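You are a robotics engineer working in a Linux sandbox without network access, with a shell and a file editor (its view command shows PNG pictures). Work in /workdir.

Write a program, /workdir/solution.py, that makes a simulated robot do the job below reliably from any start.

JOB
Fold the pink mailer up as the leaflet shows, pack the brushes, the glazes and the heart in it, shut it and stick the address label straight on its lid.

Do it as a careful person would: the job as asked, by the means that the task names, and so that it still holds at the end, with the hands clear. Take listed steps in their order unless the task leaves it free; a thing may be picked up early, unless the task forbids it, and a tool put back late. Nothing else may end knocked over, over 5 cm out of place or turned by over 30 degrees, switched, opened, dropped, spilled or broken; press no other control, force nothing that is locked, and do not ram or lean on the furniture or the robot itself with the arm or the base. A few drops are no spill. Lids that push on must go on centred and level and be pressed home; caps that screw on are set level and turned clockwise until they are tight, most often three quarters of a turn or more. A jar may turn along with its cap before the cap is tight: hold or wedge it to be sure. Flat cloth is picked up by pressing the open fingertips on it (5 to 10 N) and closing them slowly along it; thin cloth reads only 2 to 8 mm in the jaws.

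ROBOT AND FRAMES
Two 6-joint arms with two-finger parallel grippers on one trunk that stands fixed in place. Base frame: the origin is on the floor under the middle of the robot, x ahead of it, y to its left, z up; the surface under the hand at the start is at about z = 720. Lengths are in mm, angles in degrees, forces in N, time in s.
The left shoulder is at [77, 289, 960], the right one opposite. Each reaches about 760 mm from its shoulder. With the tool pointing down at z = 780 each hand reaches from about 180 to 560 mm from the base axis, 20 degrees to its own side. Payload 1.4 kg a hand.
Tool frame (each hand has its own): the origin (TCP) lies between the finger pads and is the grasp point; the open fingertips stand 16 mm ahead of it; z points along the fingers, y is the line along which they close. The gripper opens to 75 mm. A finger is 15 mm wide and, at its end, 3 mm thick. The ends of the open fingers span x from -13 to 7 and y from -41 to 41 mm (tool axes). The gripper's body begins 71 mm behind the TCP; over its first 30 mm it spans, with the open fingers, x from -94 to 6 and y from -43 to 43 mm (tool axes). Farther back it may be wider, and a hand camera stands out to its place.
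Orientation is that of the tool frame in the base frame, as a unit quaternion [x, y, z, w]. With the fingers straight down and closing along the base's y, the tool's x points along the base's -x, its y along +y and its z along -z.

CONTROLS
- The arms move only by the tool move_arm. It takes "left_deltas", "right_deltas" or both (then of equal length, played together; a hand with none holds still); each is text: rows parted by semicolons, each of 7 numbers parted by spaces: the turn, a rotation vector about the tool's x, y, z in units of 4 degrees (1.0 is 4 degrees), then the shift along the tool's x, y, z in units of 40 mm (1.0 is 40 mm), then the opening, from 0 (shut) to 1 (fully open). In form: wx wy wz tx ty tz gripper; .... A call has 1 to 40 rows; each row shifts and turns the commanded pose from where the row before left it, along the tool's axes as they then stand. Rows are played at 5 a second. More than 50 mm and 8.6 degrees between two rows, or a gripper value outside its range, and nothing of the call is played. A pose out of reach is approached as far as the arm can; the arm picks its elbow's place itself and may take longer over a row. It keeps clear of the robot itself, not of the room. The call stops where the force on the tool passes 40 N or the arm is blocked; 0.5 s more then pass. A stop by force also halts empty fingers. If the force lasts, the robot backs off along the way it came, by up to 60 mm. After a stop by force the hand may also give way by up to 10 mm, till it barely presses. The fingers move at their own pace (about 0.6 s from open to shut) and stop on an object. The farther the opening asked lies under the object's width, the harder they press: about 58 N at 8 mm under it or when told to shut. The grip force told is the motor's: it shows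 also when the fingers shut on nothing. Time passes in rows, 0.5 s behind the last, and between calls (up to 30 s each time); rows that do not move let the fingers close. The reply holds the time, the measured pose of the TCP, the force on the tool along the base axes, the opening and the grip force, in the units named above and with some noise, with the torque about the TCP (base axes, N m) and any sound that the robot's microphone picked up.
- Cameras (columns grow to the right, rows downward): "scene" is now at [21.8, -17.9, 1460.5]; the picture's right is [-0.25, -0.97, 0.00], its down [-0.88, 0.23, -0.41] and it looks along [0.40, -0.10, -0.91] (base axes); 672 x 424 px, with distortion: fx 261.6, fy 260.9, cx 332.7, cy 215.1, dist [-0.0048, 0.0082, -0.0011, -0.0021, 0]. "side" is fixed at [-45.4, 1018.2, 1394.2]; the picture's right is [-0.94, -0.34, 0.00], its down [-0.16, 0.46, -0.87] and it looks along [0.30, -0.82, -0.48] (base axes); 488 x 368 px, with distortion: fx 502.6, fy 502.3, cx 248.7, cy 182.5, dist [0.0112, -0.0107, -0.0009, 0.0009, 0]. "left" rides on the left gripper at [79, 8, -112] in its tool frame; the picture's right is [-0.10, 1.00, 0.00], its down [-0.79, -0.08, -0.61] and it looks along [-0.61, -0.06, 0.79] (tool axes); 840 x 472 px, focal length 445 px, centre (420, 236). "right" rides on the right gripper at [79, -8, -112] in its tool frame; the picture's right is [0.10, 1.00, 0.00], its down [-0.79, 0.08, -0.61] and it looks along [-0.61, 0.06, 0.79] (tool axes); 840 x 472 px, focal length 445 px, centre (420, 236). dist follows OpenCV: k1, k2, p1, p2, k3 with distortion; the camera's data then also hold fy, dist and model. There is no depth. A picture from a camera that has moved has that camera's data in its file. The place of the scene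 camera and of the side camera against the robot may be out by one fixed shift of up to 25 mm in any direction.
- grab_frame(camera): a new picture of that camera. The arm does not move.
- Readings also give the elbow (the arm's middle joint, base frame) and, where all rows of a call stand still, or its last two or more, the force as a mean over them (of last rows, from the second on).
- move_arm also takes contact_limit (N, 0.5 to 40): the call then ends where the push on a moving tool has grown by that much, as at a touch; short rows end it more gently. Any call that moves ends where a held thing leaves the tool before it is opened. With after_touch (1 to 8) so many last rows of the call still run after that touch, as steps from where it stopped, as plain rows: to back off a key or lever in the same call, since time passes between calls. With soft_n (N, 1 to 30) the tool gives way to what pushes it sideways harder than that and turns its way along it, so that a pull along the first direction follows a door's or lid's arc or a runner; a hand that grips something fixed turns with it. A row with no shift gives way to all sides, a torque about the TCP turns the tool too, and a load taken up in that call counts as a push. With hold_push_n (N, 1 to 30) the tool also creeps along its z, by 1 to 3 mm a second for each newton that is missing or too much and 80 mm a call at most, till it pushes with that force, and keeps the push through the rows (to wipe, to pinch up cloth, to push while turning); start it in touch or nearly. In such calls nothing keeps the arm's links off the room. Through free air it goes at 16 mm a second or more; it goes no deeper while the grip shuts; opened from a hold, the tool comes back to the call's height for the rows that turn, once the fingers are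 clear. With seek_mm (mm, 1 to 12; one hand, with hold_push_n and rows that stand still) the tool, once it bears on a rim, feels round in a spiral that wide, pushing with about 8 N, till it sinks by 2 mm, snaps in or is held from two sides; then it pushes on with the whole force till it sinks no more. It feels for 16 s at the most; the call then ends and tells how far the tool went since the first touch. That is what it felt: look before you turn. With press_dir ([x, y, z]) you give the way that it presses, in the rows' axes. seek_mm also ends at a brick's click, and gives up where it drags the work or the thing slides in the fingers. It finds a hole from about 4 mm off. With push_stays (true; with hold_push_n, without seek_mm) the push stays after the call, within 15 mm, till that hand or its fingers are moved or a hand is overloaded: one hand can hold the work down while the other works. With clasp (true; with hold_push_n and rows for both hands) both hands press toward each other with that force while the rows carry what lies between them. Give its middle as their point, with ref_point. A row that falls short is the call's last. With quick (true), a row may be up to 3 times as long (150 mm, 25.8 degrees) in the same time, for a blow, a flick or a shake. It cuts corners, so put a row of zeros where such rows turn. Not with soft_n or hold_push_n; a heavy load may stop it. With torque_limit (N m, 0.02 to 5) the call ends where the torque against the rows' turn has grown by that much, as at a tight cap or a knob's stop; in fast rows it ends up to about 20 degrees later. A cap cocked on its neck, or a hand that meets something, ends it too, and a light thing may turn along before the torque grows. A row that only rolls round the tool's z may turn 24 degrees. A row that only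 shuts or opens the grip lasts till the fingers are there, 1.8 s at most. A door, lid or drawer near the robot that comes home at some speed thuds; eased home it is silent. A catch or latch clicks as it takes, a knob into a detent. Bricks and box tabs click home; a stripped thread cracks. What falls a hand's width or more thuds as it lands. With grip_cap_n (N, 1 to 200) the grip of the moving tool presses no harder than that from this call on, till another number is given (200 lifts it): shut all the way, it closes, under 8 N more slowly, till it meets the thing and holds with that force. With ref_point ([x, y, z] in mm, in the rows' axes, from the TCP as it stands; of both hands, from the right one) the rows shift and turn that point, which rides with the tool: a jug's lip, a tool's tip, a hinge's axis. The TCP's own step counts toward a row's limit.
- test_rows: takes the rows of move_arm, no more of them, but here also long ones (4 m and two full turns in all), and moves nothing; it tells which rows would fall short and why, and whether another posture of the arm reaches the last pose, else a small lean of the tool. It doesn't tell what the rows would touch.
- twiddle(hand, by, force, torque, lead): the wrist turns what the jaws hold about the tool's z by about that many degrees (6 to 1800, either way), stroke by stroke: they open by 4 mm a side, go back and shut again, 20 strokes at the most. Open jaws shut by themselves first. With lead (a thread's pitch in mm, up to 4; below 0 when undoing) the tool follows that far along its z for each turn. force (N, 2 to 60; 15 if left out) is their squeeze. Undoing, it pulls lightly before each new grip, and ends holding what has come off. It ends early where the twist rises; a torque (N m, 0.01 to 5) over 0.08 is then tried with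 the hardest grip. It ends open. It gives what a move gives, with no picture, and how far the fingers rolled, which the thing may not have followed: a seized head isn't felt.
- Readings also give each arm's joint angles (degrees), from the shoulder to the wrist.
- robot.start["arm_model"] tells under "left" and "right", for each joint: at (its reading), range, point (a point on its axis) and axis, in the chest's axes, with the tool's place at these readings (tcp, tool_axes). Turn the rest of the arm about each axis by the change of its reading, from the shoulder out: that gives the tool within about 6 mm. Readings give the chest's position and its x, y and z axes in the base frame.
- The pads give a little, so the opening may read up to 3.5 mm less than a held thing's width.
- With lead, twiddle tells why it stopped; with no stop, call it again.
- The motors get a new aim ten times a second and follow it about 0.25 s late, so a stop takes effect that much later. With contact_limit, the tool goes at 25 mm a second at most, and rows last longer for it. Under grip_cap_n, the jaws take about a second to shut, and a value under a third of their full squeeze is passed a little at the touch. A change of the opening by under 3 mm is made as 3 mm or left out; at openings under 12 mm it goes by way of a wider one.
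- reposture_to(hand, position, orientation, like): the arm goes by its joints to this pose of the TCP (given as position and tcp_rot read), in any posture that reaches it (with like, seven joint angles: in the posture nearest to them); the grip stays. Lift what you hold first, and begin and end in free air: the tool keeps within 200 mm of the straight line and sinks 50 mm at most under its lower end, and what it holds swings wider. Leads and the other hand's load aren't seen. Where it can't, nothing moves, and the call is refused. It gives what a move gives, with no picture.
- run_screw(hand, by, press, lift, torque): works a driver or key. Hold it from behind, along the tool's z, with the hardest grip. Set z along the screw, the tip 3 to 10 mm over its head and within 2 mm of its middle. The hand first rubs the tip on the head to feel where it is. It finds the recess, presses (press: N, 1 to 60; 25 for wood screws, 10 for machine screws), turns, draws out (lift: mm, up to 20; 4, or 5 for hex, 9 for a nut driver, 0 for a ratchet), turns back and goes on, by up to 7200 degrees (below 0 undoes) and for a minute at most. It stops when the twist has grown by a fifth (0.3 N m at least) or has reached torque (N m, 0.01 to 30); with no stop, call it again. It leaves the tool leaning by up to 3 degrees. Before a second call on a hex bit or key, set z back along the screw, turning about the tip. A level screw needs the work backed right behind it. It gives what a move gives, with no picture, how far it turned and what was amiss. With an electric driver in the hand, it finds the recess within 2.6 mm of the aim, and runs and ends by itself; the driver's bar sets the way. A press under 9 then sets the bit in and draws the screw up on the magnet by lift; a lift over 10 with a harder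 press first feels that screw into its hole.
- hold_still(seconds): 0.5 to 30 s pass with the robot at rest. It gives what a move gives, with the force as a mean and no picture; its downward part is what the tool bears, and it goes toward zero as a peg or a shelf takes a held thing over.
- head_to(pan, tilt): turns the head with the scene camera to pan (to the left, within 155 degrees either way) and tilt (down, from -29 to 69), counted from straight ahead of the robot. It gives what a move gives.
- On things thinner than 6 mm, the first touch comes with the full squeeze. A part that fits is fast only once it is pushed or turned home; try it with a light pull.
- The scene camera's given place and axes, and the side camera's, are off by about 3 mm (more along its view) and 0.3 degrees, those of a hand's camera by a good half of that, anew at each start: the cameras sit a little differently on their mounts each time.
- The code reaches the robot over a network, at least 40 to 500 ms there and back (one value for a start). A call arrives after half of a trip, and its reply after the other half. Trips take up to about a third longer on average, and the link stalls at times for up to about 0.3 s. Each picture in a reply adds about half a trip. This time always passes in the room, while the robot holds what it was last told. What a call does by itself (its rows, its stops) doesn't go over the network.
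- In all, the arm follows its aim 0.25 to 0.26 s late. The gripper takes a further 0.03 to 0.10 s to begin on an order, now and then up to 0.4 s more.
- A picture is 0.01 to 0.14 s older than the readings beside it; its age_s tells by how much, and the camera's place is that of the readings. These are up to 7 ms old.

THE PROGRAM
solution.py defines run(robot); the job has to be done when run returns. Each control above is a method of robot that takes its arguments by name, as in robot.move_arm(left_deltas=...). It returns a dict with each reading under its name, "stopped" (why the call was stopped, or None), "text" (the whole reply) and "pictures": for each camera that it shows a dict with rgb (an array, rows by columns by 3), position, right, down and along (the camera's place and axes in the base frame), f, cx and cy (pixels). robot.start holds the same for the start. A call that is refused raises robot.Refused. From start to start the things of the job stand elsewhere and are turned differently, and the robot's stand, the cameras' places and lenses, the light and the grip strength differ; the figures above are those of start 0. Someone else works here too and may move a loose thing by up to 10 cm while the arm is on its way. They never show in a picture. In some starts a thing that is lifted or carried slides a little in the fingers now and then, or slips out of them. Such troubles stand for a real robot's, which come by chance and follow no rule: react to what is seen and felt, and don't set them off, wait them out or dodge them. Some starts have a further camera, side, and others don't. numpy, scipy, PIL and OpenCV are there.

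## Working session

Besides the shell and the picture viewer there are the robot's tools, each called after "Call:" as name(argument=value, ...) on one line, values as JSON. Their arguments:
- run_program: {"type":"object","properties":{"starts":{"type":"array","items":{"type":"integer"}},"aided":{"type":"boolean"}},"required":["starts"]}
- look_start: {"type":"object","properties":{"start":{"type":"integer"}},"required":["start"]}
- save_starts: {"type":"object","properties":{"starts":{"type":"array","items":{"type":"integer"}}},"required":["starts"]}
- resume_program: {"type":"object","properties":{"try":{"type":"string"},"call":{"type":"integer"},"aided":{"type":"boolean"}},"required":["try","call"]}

Start 0 reads:
time: 0.0
left_position: [314.1, 113.5, 936.9]
left_tcp_rot: [0.005, 1.0, 0.004, -0.003]
left_contact_force: [-0.2, -0.4, -0.9]
left_torque: [0.02, 0.03, 0.03]
left_opening: 74.9
left_finger_force: 0.1
left_joint angles: [32.2, 18.6, 0.0, 92.8, 69.2, 90.3, 31.7]
left_elbow: [148.0, 243.9, 1210.1]
right_position: [358.1, -160.3, 937.3]
right_tcp_rot: [-0.001, 1.0, 0.002, -0.005]
right_contact_force: [0.2, 0.3, -0.4]
right_torque: [-0.02, 0.0, 0.0]
right_opening: 74.9
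right_finger_force: 0.0
right_joint angles: [22.0, 22.4, 0.0, 87.4, 70.6, 89.6, 22.0]
right_elbow: [171.9, -255.1, 1204.1]
chest position: [-0.1, 0.0, 960.0]
chest axes: [[1.0, -0.0004, 0.0], [0.0004, 1.0, 0.0], [0.0, 0.0, 1.0]]
head pan, tilt: [-14.7, 65.7]
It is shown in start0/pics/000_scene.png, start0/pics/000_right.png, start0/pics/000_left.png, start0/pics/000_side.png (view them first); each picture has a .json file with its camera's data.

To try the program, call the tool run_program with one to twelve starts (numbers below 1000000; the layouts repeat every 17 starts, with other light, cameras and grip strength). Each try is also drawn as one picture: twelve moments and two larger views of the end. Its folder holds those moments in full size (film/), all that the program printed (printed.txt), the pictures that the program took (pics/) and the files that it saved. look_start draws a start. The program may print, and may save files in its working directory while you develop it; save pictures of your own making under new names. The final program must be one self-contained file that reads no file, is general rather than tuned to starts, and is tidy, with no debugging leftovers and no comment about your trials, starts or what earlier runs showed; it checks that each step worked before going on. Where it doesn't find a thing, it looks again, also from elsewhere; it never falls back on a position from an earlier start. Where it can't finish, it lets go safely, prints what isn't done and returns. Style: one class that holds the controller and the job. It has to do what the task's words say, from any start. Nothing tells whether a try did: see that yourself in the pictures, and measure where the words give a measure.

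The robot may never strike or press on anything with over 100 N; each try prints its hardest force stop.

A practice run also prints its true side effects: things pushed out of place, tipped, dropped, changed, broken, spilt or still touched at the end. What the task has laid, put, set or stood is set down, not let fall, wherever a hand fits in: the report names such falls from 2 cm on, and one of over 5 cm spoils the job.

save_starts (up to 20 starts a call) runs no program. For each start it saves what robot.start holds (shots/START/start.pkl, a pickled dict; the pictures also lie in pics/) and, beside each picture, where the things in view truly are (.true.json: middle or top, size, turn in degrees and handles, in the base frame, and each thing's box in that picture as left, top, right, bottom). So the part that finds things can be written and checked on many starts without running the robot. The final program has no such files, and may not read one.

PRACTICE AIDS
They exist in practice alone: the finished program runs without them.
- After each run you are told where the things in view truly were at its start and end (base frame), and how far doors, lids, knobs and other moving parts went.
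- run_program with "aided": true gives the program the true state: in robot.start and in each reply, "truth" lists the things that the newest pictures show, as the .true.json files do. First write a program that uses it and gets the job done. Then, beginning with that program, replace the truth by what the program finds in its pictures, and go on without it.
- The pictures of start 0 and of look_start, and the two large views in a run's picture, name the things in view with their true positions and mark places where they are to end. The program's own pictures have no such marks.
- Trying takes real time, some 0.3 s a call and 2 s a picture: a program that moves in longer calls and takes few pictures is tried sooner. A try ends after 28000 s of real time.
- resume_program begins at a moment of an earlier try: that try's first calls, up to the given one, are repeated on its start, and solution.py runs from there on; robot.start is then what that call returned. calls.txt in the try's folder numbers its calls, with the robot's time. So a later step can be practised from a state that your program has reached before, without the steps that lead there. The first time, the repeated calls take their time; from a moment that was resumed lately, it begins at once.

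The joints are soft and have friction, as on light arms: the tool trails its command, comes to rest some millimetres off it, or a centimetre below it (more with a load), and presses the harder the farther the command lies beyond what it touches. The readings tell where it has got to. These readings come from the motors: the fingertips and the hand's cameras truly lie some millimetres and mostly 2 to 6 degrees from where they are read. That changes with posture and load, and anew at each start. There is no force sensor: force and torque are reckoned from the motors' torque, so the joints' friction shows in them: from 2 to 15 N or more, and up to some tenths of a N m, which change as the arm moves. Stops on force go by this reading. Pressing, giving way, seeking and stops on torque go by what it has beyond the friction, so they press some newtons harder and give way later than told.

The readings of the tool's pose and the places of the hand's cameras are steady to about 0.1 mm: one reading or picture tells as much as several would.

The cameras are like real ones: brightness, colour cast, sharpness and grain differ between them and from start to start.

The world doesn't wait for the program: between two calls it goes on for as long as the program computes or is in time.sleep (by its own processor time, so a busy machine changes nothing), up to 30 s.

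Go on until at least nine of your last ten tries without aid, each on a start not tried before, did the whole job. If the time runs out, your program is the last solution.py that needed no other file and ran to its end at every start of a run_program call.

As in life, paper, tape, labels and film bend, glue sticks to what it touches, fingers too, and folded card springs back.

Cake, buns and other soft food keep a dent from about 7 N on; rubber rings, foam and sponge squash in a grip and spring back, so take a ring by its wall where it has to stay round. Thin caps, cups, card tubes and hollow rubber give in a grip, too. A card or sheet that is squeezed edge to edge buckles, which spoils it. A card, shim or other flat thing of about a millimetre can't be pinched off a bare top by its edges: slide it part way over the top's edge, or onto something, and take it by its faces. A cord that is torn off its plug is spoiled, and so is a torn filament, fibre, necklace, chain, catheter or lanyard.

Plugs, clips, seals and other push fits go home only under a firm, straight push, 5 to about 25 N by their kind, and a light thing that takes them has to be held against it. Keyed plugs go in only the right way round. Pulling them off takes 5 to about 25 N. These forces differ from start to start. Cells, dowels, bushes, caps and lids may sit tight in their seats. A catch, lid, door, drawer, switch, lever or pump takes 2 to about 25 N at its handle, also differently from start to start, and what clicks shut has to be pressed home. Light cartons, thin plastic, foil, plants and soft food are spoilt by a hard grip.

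```bash
cd /workdir; ls -laR . | head -60; cat start0/pics/*.json | head -150; nproc; free -g
```

```text
.:
total 16
drwxr-xr-x  4 agent agent 4096 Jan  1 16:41 .
drwxr-xr-x 22 root  root  4096 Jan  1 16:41 ..
drwxr-xr-x  2 agent agent 4096 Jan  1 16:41 pics
drwxr-xr-x  3 agent agent 4096 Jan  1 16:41 start0

./pics:
total 8
drwxr-xr-x 2 agent agent 4096 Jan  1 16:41 .
drwxr-xr-x 4 agent agent 4096 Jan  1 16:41 ..

./start0:
total 12
drwxr-xr-x 3 agent agent 4096 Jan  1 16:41 .
drwxr-xr-x 4 agent agent 4096 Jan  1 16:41 ..
drwxr-xr-x 2 agent agent 4096 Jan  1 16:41 pics

./start0/pics:
total 1868
drwxr-xr-x 2 agent agent   4096 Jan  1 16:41 .
drwxr-xr-x 3 agent agent   4096 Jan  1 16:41 ..
-rw-r--r-- 1 agent agent    196 Jan  1  1970 000_left.json
-rw-r--r-- 1 agent agent 564640 Jan  1  1970 000_left.png
-rw-r--r-- 1 agent agent    196 Jan  1  1970 000_right.json
-rw-r--r-- 1 agent agent 569338 Jan  1  1970 000_right.png
-rw-r--r-- 1 agent agent    275 Jan  1  1970 000_scene.json
-rw-r--r-- 1 agent agent 460248 Jan  1  1970 000_scene.png
-rw-r--r-- 1 agent agent    276 Jan  1  1970 000_side.json
-rw-r--r-- 1 agent agent 287746 Jan  1  1970 000_side.png
{"position": [236.0, 121.3, 1049.6], "right": [0.1073, 0.9942, 0.0085], "down": [0.7905, -0.0906, 0.6058], "along": [0.603, -0.0583, -0.7956], "f": 444.8, "cx": 420.0, "cy": 236.0, "age_s": 0.042}{"position": [281.2, -168.7, 1050.3], "right": [-0.0985, 0.9951, 0.0041], "down": [0.7938, 0.076, 0.6034], "along": [0.6002, 0.0626, -0.7974], "f": 444.8, "cx": 420.0, "cy": 236.0, "age_s": 0.025}{"position": [21.8, -17.9, 1460.5], "right": [-0.2548, -0.967, 0.0], "down": [-0.8814, 0.2322, -0.4114], "along": [0.3978, -0.1048, -0.9115], "f": 261.6, "cx": 332.7, "cy": 215.1, "fy": 260.9, "dist": [-0.0048, 0.0082, -0.0011, -0.0021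, 0], "model": "radial", "age_s": 0.039}{"position": [-45.4, 1018.2, 1394.2], "right": [-0.9413, -0.3377, 0.0], "down": [-0.1636, 0.456, -0.8748], "along": [0.2954, -0.8234, -0.4845], "f": 502.6, "cx": 248.7, "cy": 182.5, "fy": 502.3, "dist": [0.0112, -0.0107, -0.0009, 0.0009, 0], "model": "radial", "age_s": 0.036}2
               total        used        free      shared  buff/cache   available
Mem:               3           0           3           0           0           3
Swap:              0           0           0
```

View /workdir/start0/pics/000_scene.png

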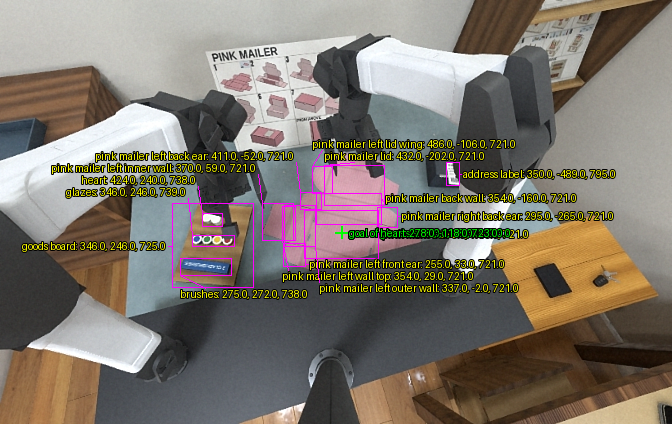

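View /workdir/start0/pics/000_right.png

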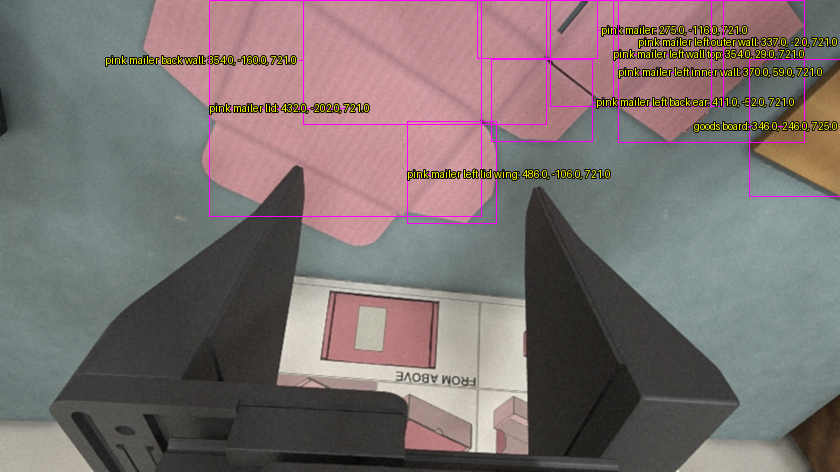

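View /workdir/start0/pics/000_left.png

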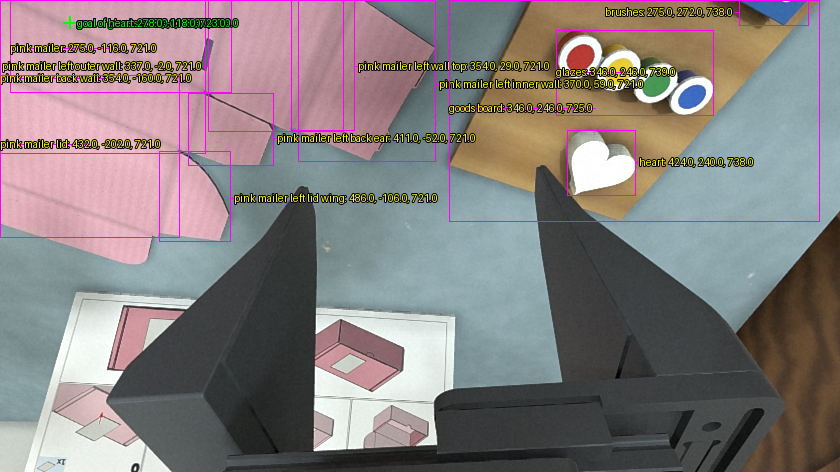

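View /workdir/start0/pics/000_side.png

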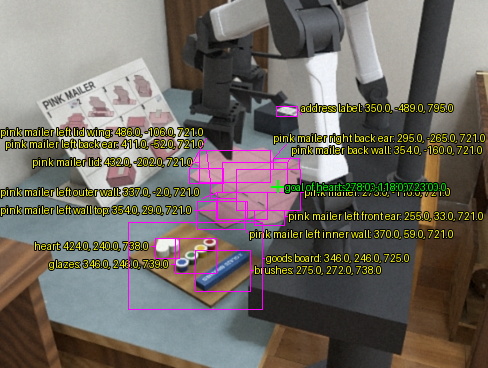

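Call:
save_starts(starts=[0,1,2,3,4,5,6,7,8,9,10,11,12,13,14,15,16])

```text
shots/0: start.pkl, pics/000_scene.true.json, pics/000_right.true.json, pics/000_left.true.json, pics/000_side.true.json
shots/1: start.pkl, pics/000_scene.true.json, pics/000_right.true.json, pics/000_left.true.json, pics/000_side.true.json
shots/2: start.pkl, pics/000_scene.true.json, pics/000_right.true.json, pics/000_left.true.json, pics/000_side.true.json
shots/3: start.pkl, pics/000_scene.true.json, pics/000_right.true.json, pics/000_left.true.json, pics/000_side.true.json
shots/4: start.pkl, pics/000_scene.true.json, pics/000_right.true.json, pics/000_left.true.json, pics/000_side.true.json
shots/5: start.pkl, pics/000_scene.true.json, pics/000_right.true.json, pics/000_left.true.json, pics/000_side.true.json
shots/6: start.pkl, pics/000_scene.true.json, pics/000_right.true.json, pics/000_left.true.json, pics/000_side.true.json
shots/7: start.pkl, pics/000_scene.true.json, pics/000_right.true.json, pics/000_left.true.json, pics/000_side.true.json
shots/8: start.pkl, pics/000_scene.true.json, pics/000_right.true.json, pics/000_left.true.json, pics/000_side.true.json
shots/9: start.pkl, pics/000_scene.true.json, pics/000_right.true.json, pics/000_left.true.json, pics/000_side.true.json
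shots/10: start.pkl, pics/000_scene.true.json, pics/000_right.true.json, pics/000_left.true.json, pics/000_side.true.json
shots/11: start.pkl, pics/000_scene.true.json, pics/000_right.true.json, pics/000_left.true.json, pics/000_side.true.json
shots/12: start.pkl, pics/000_scene.true.json, pics/000_right.true.json, pics/000_left.true.json, pics/000_side.true.json
shots/13: start.pkl, pics/000_scene.true.json, pics/000_right.true.json, pics/000_left.true.json, pics/000_side.true.json
shots/14: start.pkl, pics/000_scene.true.json, pics/000_right.true.json, pics/000_left.true.json, pics/000_side.true.json
shots/15: start.pkl, pics/000_scene.true.json, pics/000_right.true.json, pics/000_left.true.json, pics/000_side.true.json
shots/16: start.pkl, pics/000_scene.true.json, pics/000_right.true.json, pics/000_left.true.json, pics/000_side.true.json
```

```bash
cd /workdir; ls shots/0 shots/0/pics; cat shots/0/pics/000_scene.true.json; python3 -c "
import pickle
s=pickle.load(open('shots/0/start.pkl','rb'))
for k,v in s.items():
    if k=='pictures':
        for c,p in v.items(): print(c,{a:(b if a!='rgb' else b.shape) for a,b in p.items()})
    else: print(k,':',v)
"; python3 --version; pip list 2>/dev/null
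```

```text
shots/0:
pics
start.pkl

shots/0/pics:
000_left.json
000_left.png
000_left.true.json
000_right.json
000_right.png
000_right.true.json
000_scene.json
000_scene.png
000_scene.true.json
000_side.json
000_side.png
000_side.true.json
{"time_s": 0.0, "things": [{"name": "pink mailer", "centre": [275.0, -116.0, 721.0], "size": [196.0, 118.0, 3.0], "yaw": -119.0, "tilt": 0, "foot_top_z": [720.0, 723.0], "box": [304, 210, 378, 258]}, {"name": "brushes", "centre": [275.0, 272.0, 738.0], "size": [130.0, 28.0, 16.0], "yaw": 68.0, "tilt": 0, "foot_top_z": [730.0, 746.0], "box": [180, 258, 231, 275]}, {"name": "pink mailer inside", "top": [278.0, -118.0, 723.0], "size": [152.0, 91.0], "yaw": -119.0}, {"name": "glazes", "centre": [346.0, 246.0, 739.0], "size": [112.0, 26.0, 18.0], "yaw": 73.0, "tilt": 0, "foot_top_z": [730.0, 748.0], "box": [192, 235, 234, 246]}, {"name": "heart", "centre": [424.0, 240.0, 738.0], "size": [54.0, 49.0, 17.0], "yaw": 64.0, "tilt": 0, "foot_top_z": [730.0, 747.0], "box": [202, 213, 222, 226]}, {"name": "address label", "centre": [350.0, -489.0, 795.0], "size": [50.0, 76.0, 0.0], "yaw": -108.0, "tilt": 0, "foot_top_z": [795.0, 796.0], "box": [446, 162, 459, 185]}, {"name": "pink mailer back wall", "centre": [354.0, -160.0, 721.0], "moves": "turns", "axis": [-0.48, -0.88, 0.0], "pivot": [326.0, -144.0, 721.0], "now": -0.0, "shut_open": [90.0, 0.0], "box": [316, 193, 381, 224]}, {"name": "pink mailer left inner wall", "centre": [370.0, 59.0, 721.0], "handles": [[381.0, 79.0, 721.0]], "moves": "turns", "axis": [0.88, -0.48, 0.0], "pivot": [355.0, 31.0, 721.0], "now": 0.0, "shut_open": [90.0, 0.0], "box": [262, 203, 293, 240]}, {"name": "pink mailer left wall top", "centre": [354.0, 29.0, 721.0], "moves": "turns", "axis": [0.88, -0.48, 0.0], "pivot":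 [352.0, 25.0, 721.0], "now": -0.0, "shut_open": [90.0, 0.0], "box": [282, 206, 295, 240]}, {"name": "pink mailer left front ear", "centre": [255.0, 33.0, 721.0], "handles": [[268.0, 49.0, 721.0]], "moves": "turns", "axis": [0.88, -0.48, 0.0], "pivot": [240.0, 11.0, 721.0], "now": -0.0, "shut_open": [90.0, 0.0], "box": [283, 243, 305, 266]}, {"name": "pink mailer lid", "centre": [432.0, -202.0, 721.0], "moves": "turns", "axis": [-0.48, -0.88, 0.0], "pivot": [382.0, -175.0, 721.0], "now": 0.0, "shut_open": [90.0, 0.0], "box": [324, 165, 384, 205]}, {"name": "pink mailer left outer wall", "centre": [337.0, -2.0, 721.0], "moves": "turns", "axis": [0.88, -0.48, 0.0], "pivot": [322.0, -30.0, 721.0], "now": -0.0, "shut_open": [90.0, 0.0], "box": [284, 205, 315, 246]}, {"name": "pink mailer left back ear", "centre": [411.0, -52.0, 721.0], "handles": [[418.0, -32.0, 721.0]], "moves": "turns", "axis": [0.88, -0.48, 0.0], "pivot": [400.0, -77.0, 721.0], "now": 0.0, "shut_open": [90.0, 0.0], "box": [300, 192, 321, 209]}, {"name": "pink mailer right back ear", "centre": [295.0, -265.0, 721.0], "handles": [[281.0, -281.0, 721.0]], "moves": "turns", "axis": [-0.88, 0.48, 0.0], "pivot": [309.0, -243.0, 721.0], "now": 0.0, "shut_open": [90.0, 0.0], "box": [377, 207, 397, 227]}, {"name": "pink mailer left lid wing", "centre": [486.0, -106.0, 721.0], "handles": [[507.0, -92.0, 721.0]], "moves": "turns", "axis": [0.88, -0.48, 0.0], "pivot": [472.0, -125.0, 721.0], "now": 0.0, "shut_open": [90.0, 0.0], "box": [312, 166, 332, 193]}, {"name": "goods board", "centre": [346.0, 246.0, 725.0], "size": [170.0, 240.0, 10.0], "yaw": 70.0, "tilt": 0, "foot_top_z": [720.0, 730.0], "box": [172, 203, 253, 287]}]}stopped : None
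text : time: 0.0
left_position: [314.1, 113.5, 936.9]
left_tcp_rot: [0.005, 1.0, 0.004, -0.003]
left_contact_force: [-0.2, -0.4, -0.9]
left_torque: [0.02, 0.03, 0.03]
left_opening: 74.9
left_finger_force: 0.1
left_joint angles: [32.2, 18.6, 0.0, 92.8, 69.2, 90.3, 31.7]
left_elbow: [148.0, 243.9, 1210.1]
right_position: [358.1, -160.3, 937.3]
right_tcp_rot: [-0.001, 1.0, 0.002, -0.005]
right_contact_force: [0.2, 0.3, -0.4]
right_torque: [-0.02, 0.0, 0.0]
right_opening: 74.9
right_finger_force: 0.0
right_joint angles: [22.0, 22.4, 0.0, 87.4, 70.6, 89.6, 22.0]
right_elbow: [171.9, -255.1, 1204.1]
chest position: [-0.1, 0.0, 960.0]
chest axes: [[1.0, -0.0004, 0.0], [0.0004, 1.0, 0.0], [0.0, 0.0, 1.0]]
head pan, tilt: [-14.7, 65.7]
time : 0.0
left_position : [314.1, 113.5, 936.9]
left_tcp_rot : [0.005, 1.0, 0.004, -0.003]
left_contact_force : [-0.2, -0.4, -0.9]
left_torque : [0.02, 0.03, 0.03]
left_opening : 74.9
left_finger_force : 0.1
left_joint angles : [32.2, 18.6, 0.0, 92.8, 69.2, 90.3, 31.7]
left_elbow : [148.0, 243.9, 1210.1]
right_position : [358.1, -160.3, 937.3]
right_tcp_rot : [-0.001, 1.0, 0.002, -0.005]
right_contact_force : [0.2, 0.3, -0.4]
right_torque : [-0.02, 0.0, 0.0]
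right_opening : 74.9
right_finger_force : 0.0
right_joint angles : [22.0, 22.4, 0.0, 87.4, 70.6, 89.6, 22.0]
right_elbow : [171.9, -255.1, 1204.1]
chest position : [-0.1, 0.0, 960.0]
chest axes : [[1.0, -0.0004, 0.0], [0.0004, 1.0, 0.0], [0.0, 0.0, 1.0]]
head pan, tilt : [-14.7, 65.7]
scene {'position': array([  21.8,  -17.9, 1460.5]), 'right': array([-0.2548, -0.967 ,  0.    ]), 'down': array([-0.8814,  0.2322, -0.4114]), 'along': array([ 0.3978, -0.1048, -0.9115]), 'f': 261.6, 'cx': 332.7, 'cy': 215.1, 'fy': 260.9, 'dist': array([-0.0048,  0.0082, -0.0011, -0.0021,  0.    ]), 'model': 'radial', 'age_s': 0.039, 'rgb': (424, 672, 3)}
right {'position': array([ 281.2, -168.7, 1050.3]), 'right': array([-0.0985,  0.9951,  0.0041]), 'down': array([0.7938, 0.076 , 0.6034]), 'along': array([ 0.6002,  0.0626, -0.7974]), 'f': 444.8, 'cx': 420.0, 'cy': 236.0, 'age_s': 0.025, 'rgb': (472, 840, 3)}
left {'position': array([ 236. ,  121.3, 1049.6]), 'right': array([0.1073, 0.9942, 0.0085]), 'down': array([ 0.7905, -0.0906,  0.6058]), 'along': array([ 0.603 , -0.0583, -0.7956]), 'f': 444.8, 'cx': 420.0, 'cy': 236.0, 'age_s': 0.042, 'rgb': (472, 840, 3)}
side {'position': array([ -45.4, 1018.2, 1394.2]), 'right': array([-0.9413, -0.3377,  0.    ]), 'down': array([-0.1636,  0.456 , -0.8748]), 'along': array([ 0.2954, -0.8234, -0.4845]), 'f': 502.6, 'cx': 248.7, 'cy': 182.5, 'fy': 502.3, 'dist': array([ 0.0112, -0.0107, -0.0009,  0.0009,  0.    ]), 'model': 'radial', 'age_s': 0.036, 'rgb': (368, 488, 3)}
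arm_model : {'left': {'at': [32.2, 18.58, 0.0, 92.78, 69.18, 90.28, 31.66], 'range': [[-148.0, 173.0], [-88.0, 118.0], [0.0, 0.0], [2.0, 175.0], [-88.0, 88.0], [2.0, 178.0], [-118.0, 118.0]], 'point': [[60.0, 300.0, -40.9], [76.9, 289.3, 0.0], [76.9, 289.3, 0.0], [148.1, 244.5, 250.2], [359.7, 111.2, 216.9], [392.5, 90.6, 142.5], [358.9, 112.0, 107.6]], 'axis': [[0.0, 0.0, -1.0], [0.5329, 0.8462, 0.0], [0.0, 0.0, 0.0], [0.5329, 0.8462, 0.0], [0.5329, 0.8462, 0.0], [0.8461, -0.5329, -0.0095], [0.0054, -0.0092, 0.9999]], 'slides': [False, False, False, False, False, False, False], 'tcp': [314.2, 113.6, -23.2], 'tool_axes': [[-0.9999, 0.0095, 0.0055], [0.0095, 0.9999, 0.0091], [-0.0054, 0.0092, -0.9999]]}, 'right': {'at': [22.04, 22.44, 0.0, 87.42, 70.59, 89.64, 21.96], 'range': [[-148.0, 173.0], [-88.0, 118.0], [0.0, 0.0], [2.0, 175.0], [-88.0, 88.0], [2.0, 178.0], [-118.0, 118.0]], 'point': [[60.0, -300.0, -40.9], [78.5, -292.5, 0.0], [78.5, -292.5, 0.0], [171.9, -254.7, 244.0], [404.4, -160.5, 217.2], [440.5, -146.0, 142.9], [403.6, -160.7, 107.9]], 'axis': [[0.0, 0.0, 1.0], [-0.3752, 0.9269, 0.0], [0.0, 0.0, 0.0], [-0.3752, 0.9269, 0.0], [-0.3752, 0.9269, 0.0], [-0.9269, -0.3752, 0.0078], [-0.0096, 0.0029, -1.0]], 'slides': [False, False, False, False, False, False, False], 'tcp': [358.3, -160.4, -22.6], 'tool_axes': [[-1.0, -0.0014, 0.0096], [-0.0014, 1.0, 0.0029], [-0.0096, 0.0029, -1.0]]}}
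Python 3.13.15
```

```bash
cd /workdir; python3 -m pip list 2>/dev/null; python3 -c "import cv2,scipy,numpy,PIL;print(cv2.__version__,scipy.__version__,numpy.__version__,PIL.__version__)
try:
    import matplotlib; print('mpl')
except Exception as e: print(e)
try:
    import mujoco; print('mj')
except Exception as e: print(e)
"; python3 -c "
import json,pickle
for s in range(17):
    T={}
    for c in ['scene','left','right','side']:
        try:
            for t in json.load(open(f'shots/{s}/pics/000_{c}.true.json'))['things']: T[t['name']]=t
        except Exception as e: print('no',c)
    st=pickle.load(open(f'shots/{s}/start.pkl','rb'))
    print('START',s,st['left_position'],st['right_position'],st['head pan, tilt'],st['chest position'])
    for n,t in T.items():
        if 'size' in t: print('   ',n,t.get('centre',t.get('top')),t['size'],t['yaw'])
"
python3 -c "
import cv2,numpy as np
ims=[cv2.imread(f'/workdir/shots/{s}/pics/000_scene.png') for s in range(17)]
print([i.shape for i in ims])
for k in range(3):
    sub=ims[6*k:6*k+6]
    while len(sub)<6: sub.append(np.zeros_like(ims[0]))
    cv2.imwrite(f'/tmp/m{k}.png',np.vstack([np.hstack(sub[0:2]),np.hstack(sub[2:4]),np.hstack(sub[4:6])]))
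"
```

```text
4.12.0 1.16.1 2.3.5 12.3.0
No module named 'matplotlib'
mj
START 0 [314.1, 113.5, 936.9] [358.1, -160.3, 937.3] [-14.7, 65.7] [-0.1, 0.0, 960.0]
    pink mailer [275.0, -116.0, 721.0] [196.0, 118.0, 3.0] -119.0
    brushes [275.0, 272.0, 738.0] [130.0, 28.0, 16.0] 68.0
    pink mailer inside [278.0, -118.0, 723.0] [152.0, 91.0] -119.0
    glazes [346.0, 246.0, 739.0] [112.0, 26.0, 18.0] 73.0
    heart [424.0, 240.0, 738.0] [54.0, 49.0, 17.0] 64.0
    address label [350.0, -489.0, 795.0] [50.0, 76.0, 0.0] -108.0
    goods board [346.0, 246.0, 725.0] [170.0, 240.0, 10.0] 70.0
START 1 [281.2, 440.9, 971.0] [283.6, -176.0, 1000.9] [-5.6, 58.2] [-0.0, 0.0, 959.9]
    pink mailer [447.0, -172.0, 721.0] [196.0, 118.0, 3.0] -75.0
    brushes [489.0, 202.0, 738.0] [130.0, 28.0, 16.0] 85.0
    pink mailer inside [451.0, -171.0, 723.0] [152.0, 91.0] -75.0
    glazes [564.0, 199.0, 739.0] [112.0, 26.0, 18.0] 90.0
    heart [641.0, 215.0, 738.0] [54.0, 49.0, 17.0] 81.0
    address label [478.0, -503.0, 795.0] [50.0, 76.0, 0.0] -128.0
START 2 [219.8, 504.7, 1020.4] [317.3, -93.0, 937.1] [-13.2, 59.2] [0.0, 0.2, 959.9]
    pink mailer [322.0, -22.0, 721.0] [196.0, 118.0, 3.0] -79.0
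    brushes [518.0, 297.0, 738.0] [130.0, 28.0, 16.0] -175.0
    pink mailer inside [326.0, -21.0, 723.0] [152.0, 91.0] -79.0
    glazes [509.0, 371.0, 739.0] [112.0, 26.0, 18.0] -170.0
    heart [480.0, 444.0, 738.0] [54.0, 49.0, 17.0] -179.0
    address label [348.0, -412.0, 795.0] [50.0, 76.0, 0.0] -90.0
START 3 [297.7, 151.3, 969.4] [314.9, -108.5, 937.5] [1.8, 68.8] [0.1, 0.1, 960.0]
    pink mailer [310.0, -84.0, 721.0] [196.0, 118.0, 3.0] -59.0
    brushes [257.0, 235.0, 738.0] [130.0, 28.0, 16.0] 176.0
    pink mailer inside [314.0, -82.0, 723.0] [152.0, 91.0] -59.0
    glazes [261.0, 310.0, 739.0] [112.0, 26.0, 18.0] -179.0
    heart [244.0, 387.0, 738.0] [54.0, 49.0, 17.0] 172.0
    address label [289.0, -422.0, 795.0] [50.0, 76.0, 0.0] -89.0
START 4 [263.4, 324.6, 1011.5] [272.0, 12.8, 938.9] [1.6, 69.2] [0.1, -0.0, 960.1]
    pink mailer [225.0, 38.0, 721.0] [196.0, 118.0, 3.0] -92.0
    brushes [341.0, 430.0, 738.0] [130.0, 28.0, 16.0] -91.0
    pink mailer inside [228.0, 38.0, 723.0] [152.0, 91.0] -92.0
    glazes [266.0, 429.0, 739.0] [112.0, 26.0, 18.0] -86.0
    heart [191.0, 407.0, 738.0] [54.0, 49.0, 17.0] -95.0
    address label [285.0, -314.0, 795.0] [50.0, 76.0, 0.0] -108.0
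START 5 [330.9, 524.1, 939.4] [303.5, -139.5, 970.7] [-15.8, 63.6] [0.2, 0.1, 960.0]
    pink mailer [440.0, -172.0, 721.0] [196.0, 118.0, 3.0] -94.0
    brushes [573.0, 357.0, 738.0] [130.0, 28.0, 16.0] 55.0
    pink mailer inside [444.0, -172.0, 723.0] [152.0, 91.0] -94.0
    glazes [636.0, 316.0, 739.0] [112.0, 26.0, 18.0] 60.0
    heart [711.0, 291.0, 738.0] [54.0, 49.0, 17.0] 51.0
    address label [547.0, -490.0, 795.0] [50.0, 76.0, 0.0] -121.0
START 6 [352.3, 179.1, 937.6] [342.2, -195.3, 965.2] [-17.7, 63.8] [-0.0, -0.1, 960.1]
    pink mailer [389.0, -146.0, 721.0] [196.0, 118.0, 3.0] -160.0
    brushes [417.0, 277.0, 738.0] [130.0, 28.0, 16.0] -109.0
    pink mailer inside [391.0, -150.0, 723.0] [152.0, 91.0] -160.0
    glazes [345.0, 299.0, 739.0] [112.0, 26.0, 18.0] -104.0
    heart [267.0, 301.0, 738.0] [54.0, 49.0, 17.0] -113.0
    address label [388.0, -496.0, 795.0] [50.0, 76.0, 0.0] -112.0
    goods board [345.0, 299.0, 725.0] [170.0, 240.0, 10.0] -107.0
START 7 [244.6, 596.0, 938.7] [272.8, -7.9, 974.6] [0.9, 67.5] [0.0, -0.0, 960.0]
    pink mailer [335.0, -12.0, 721.0] [196.0, 118.0, 3.0] -84.0
    brushes [452.0, 503.0, 738.0] [130.0, 28.0, 16.0] 25.0
    pink mailer inside [339.0, -11.0, 723.0] [152.0, 91.0] -84.0
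    glazes [486.0, 436.0, 739.0] [112.0, 26.0, 18.0] 30.0
    heart [538.0, 377.0, 738.0] [54.0, 49.0, 17.0] 21.0
    address label [422.0, -347.0, 795.0] [50.0, 76.0, 0.0] -89.0
START 8 [319.2, 231.2, 1009.9] [296.7, -410.4, 956.7] [-1.6, 63.3] [-0.1, -0.1, 960.2]
    pink mailer [375.0, -1.0, 721.0] [196.0, 118.0, 3.0] -76.0
    brushes [533.0, 399.0, 738.0] [130.0, 28.0, 16.0] -58.0
    pink mailer inside [379.0, 0.0, 723.0] [152.0, 91.0] -76.0
    glazes [471.0, 357.0, 739.0] [112.0, 26.0, 18.0] -53.0
    heart [419.0, 298.0, 738.0] [54.0, 49.0, 17.0] -62.0
    address label [413.0, -312.0, 795.0] [50.0, 76.0, 0.0] -116.0
    label feeder [453.0, -332.0, 757.0] [120.0, 118.0, 75.0] -116.0
    goods board [471.0, 357.0, 725.0] [170.0, 240.0, 10.0] -56.0
START 9 [233.1, 499.5, 968.1] [286.1, -425.1, 955.8] [-1.5, 60.8] [0.0, 0.1, 960.0]
    pink mailer [439.0, -50.0, 721.0] [196.0, 118.0, 3.0] -110.0
    brushes [416.0, 414.0, 738.0] [130.0, 28.0, 16.0] 68.0
    pink mailer inside [443.0, -51.0, 723.0] [152.0, 91.0] -110.0
    glazes [486.0, 389.0, 739.0] [112.0, 26.0, 18.0] 73.0
    heart [564.0, 382.0, 738.0] [54.0, 49.0, 17.0] 64.0
    address label [475.0, -467.0, 795.0] [50.0, 76.0, 0.0] -83.0
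    label feeder [519.0, -462.0, 757.0] [120.0, 118.0, 75.0] -83.0
    goods board [486.0, 389.0, 725.0] [170.0, 240.0, 10.0] 70.0
START 10 [330.2, 58.2, 938.1] [332.9, -211.1, 988.8] [-11.9, 64.3] [0.1, -0.1, 960.0]
    pink mailer [324.0, -223.0, 721.0] [196.0, 118.0, 3.0] -97.0
    brushes [441.0, 305.0, 738.0] [130.0, 28.0, 16.0] -53.0
    pink mailer inside [328.0, -224.0, 723.0] [152.0, 91.0] -97.0
    glazes [383.0, 258.0, 739.0] [112.0, 26.0, 18.0] -48.0
    heart [337.0, 194.0, 738.0] [54.0, 49.0, 17.0] -57.0
    address label [380.0, -516.0, 795.0] [50.0, 76.0, 0.0] -86.0
    goods board [383.0, 258.0, 725.0] [170.0, 240.0, 10.0] -51.0
START 11 [361.1, 289.0, 963.2] [272.3, -19.9, 936.8] [-4.7, 66.7] [-0.0, 0.1, 959.9]
    pink mailer [311.0, 16.0, 721.0] [196.0, 118.0, 3.0] -79.0
    brushes [416.0, 433.0, 738.0] [130.0, 28.0, 16.0] 9.0
    pink mailer inside [315.0, 17.0, 723.0] [152.0, 91.0] -79.0
    glazes [431.0, 360.0, 739.0] [112.0, 26.0, 18.0] 14.0
    heart [465.0, 289.0, 738.0] [54.0, 49.0, 17.0] 5.0
    address label [333.0, -399.0, 795.0] [50.0, 76.0, 0.0] -104.0
    goods board [431.0, 360.0, 725.0] [170.0, 240.0, 10.0] 11.0
START 12 [294.8, 158.6, 1018.4] [254.7, -97.9, 1008.3] [-8.2, 61.9] [0.1, 0.1, 960.0]
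    pink mailer [342.0, -86.0, 721.0] [196.0, 118.0, 3.0] -106.0
    brushes [288.0, 249.0, 738.0] [130.0, 28.0, 16.0] 88.0
    pink mailer inside [346.0, -88.0, 723.0] [152.0, 91.0] -106.0
    glazes [363.0, 249.0, 739.0] [112.0, 26.0, 18.0] 93.0
    heart [439.0, 269.0, 738.0] [54.0, 49.0, 17.0] 84.0
    address label [373.0, -533.0, 795.0] [50.0, 76.0, 0.0] -91.0
    goods board [363.0, 249.0, 725.0] [170.0, 240.0, 10.0] 90.0
START 13 [267.7, 49.9, 982.9] [334.5, -260.6, 1020.1] [-21.2, 63.3] [-0.1, -0.0, 960.0]
    pink mailer [331.0, -160.0, 721.0] [196.0, 118.0, 3.0] -80.0
    brushes [413.0, 155.0, 738.0] [130.0, 28.0, 16.0] -143.0
    pink mailer inside [335.0, -160.0, 723.0] [152.0, 91.0] -80.0
    glazes [366.0, 213.0, 739.0] [112.0, 26.0, 18.0] -138.0
    heart [302.0, 260.0, 738.0] [54.0, 49.0, 17.0] -147.0
    address label [354.0, -551.0, 795.0] [50.0, 76.0, 0.0] -90.0
    goods board [366.0, 213.0, 725.0] [170.0, 240.0, 10.0] -141.0
START 14 [317.6, 97.4, 958.4] [350.4, -181.9, 936.9] [-14.0, 62.1] [0.0, 0.1, 960.1]
    pink mailer [369.0, -155.0, 721.0] [196.0, 118.0, 3.0] -112.0
    brushes [449.0, 214.0, 738.0] [130.0, 28.0, 16.0] -159.0
    pink mailer inside [372.0, -157.0, 723.0] [152.0, 91.0] -112.0
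    glazes [420.0, 283.0, 739.0] [112.0, 26.0, 18.0] -154.0
    heart [373.0, 345.0, 738.0] [54.0, 49.0, 17.0] -163.0
    address label [439.0, -459.0, 795.0] [50.0, 76.0, 0.0] -124.0
START 15 [198.5, 524.9, 964.7] [303.3, -388.7, 959.7] [0.2, 56.0] [0.1, 0.1, 960.0]
    pink mailer [378.0, 41.0, 721.0] [196.0, 118.0, 3.0] -65.0
    brushes [618.0, 430.0, 738.0] [130.0, 28.0, 16.0] -110.0
    pink mailer inside [382.0, 43.0, 723.0] [152.0, 91.0] -65.0
    glazes [547.0, 453.0, 739.0] [112.0, 26.0, 18.0] -105.0
    heart [469.0, 458.0, 738.0] [54.0, 49.0, 17.0] -114.0
    address label [410.0, -370.0, 795.0] [50.0, 76.0, 0.0] -60.0
    label feeder [449.0, -347.0, 757.0] [120.0, 118.0, 75.0] -60.0
    goods board [547.0, 453.0, 725.0] [170.0, 240.0, 10.0] -108.0
START 16 [339.1, 512.9, 938.3] [351.9, -178.5, 961.7] [-12.8, 60.6] [-0.0, 0.1, 959.9]
    pink mailer [450.0, -142.0, 721.0] [196.0, 118.0, 3.0] -107.0
    brushes [433.0, 203.0, 738.0] [130.0, 28.0, 16.0] 123.0
    pink mailer inside [454.0, -143.0, 723.0] [152.0, 91.0] -107.0
    glazes [494.0, 247.0, 739.0] [112.0, 26.0, 18.0] 128.0
    heart [544.0, 307.0, 738.0] [54.0, 49.0, 17.0] 119.0
    address label [414.0, -475.0, 795.0] [50.0, 76.0, 0.0] -96.0
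[(424, 672, 3), (424, 672, 3), (424, 672, 3), (424, 672, 3), (424, 672, 3), (424, 672, 3), (424, 672, 3), (424, 672, 3), (424, 672, 3), (424, 672, 3), (424, 672, 3), (424, 672, 3), (424, 672, 3), (424, 672, 3), (424, 672, 3), (424, 672, 3), (424, 672, 3)]
```

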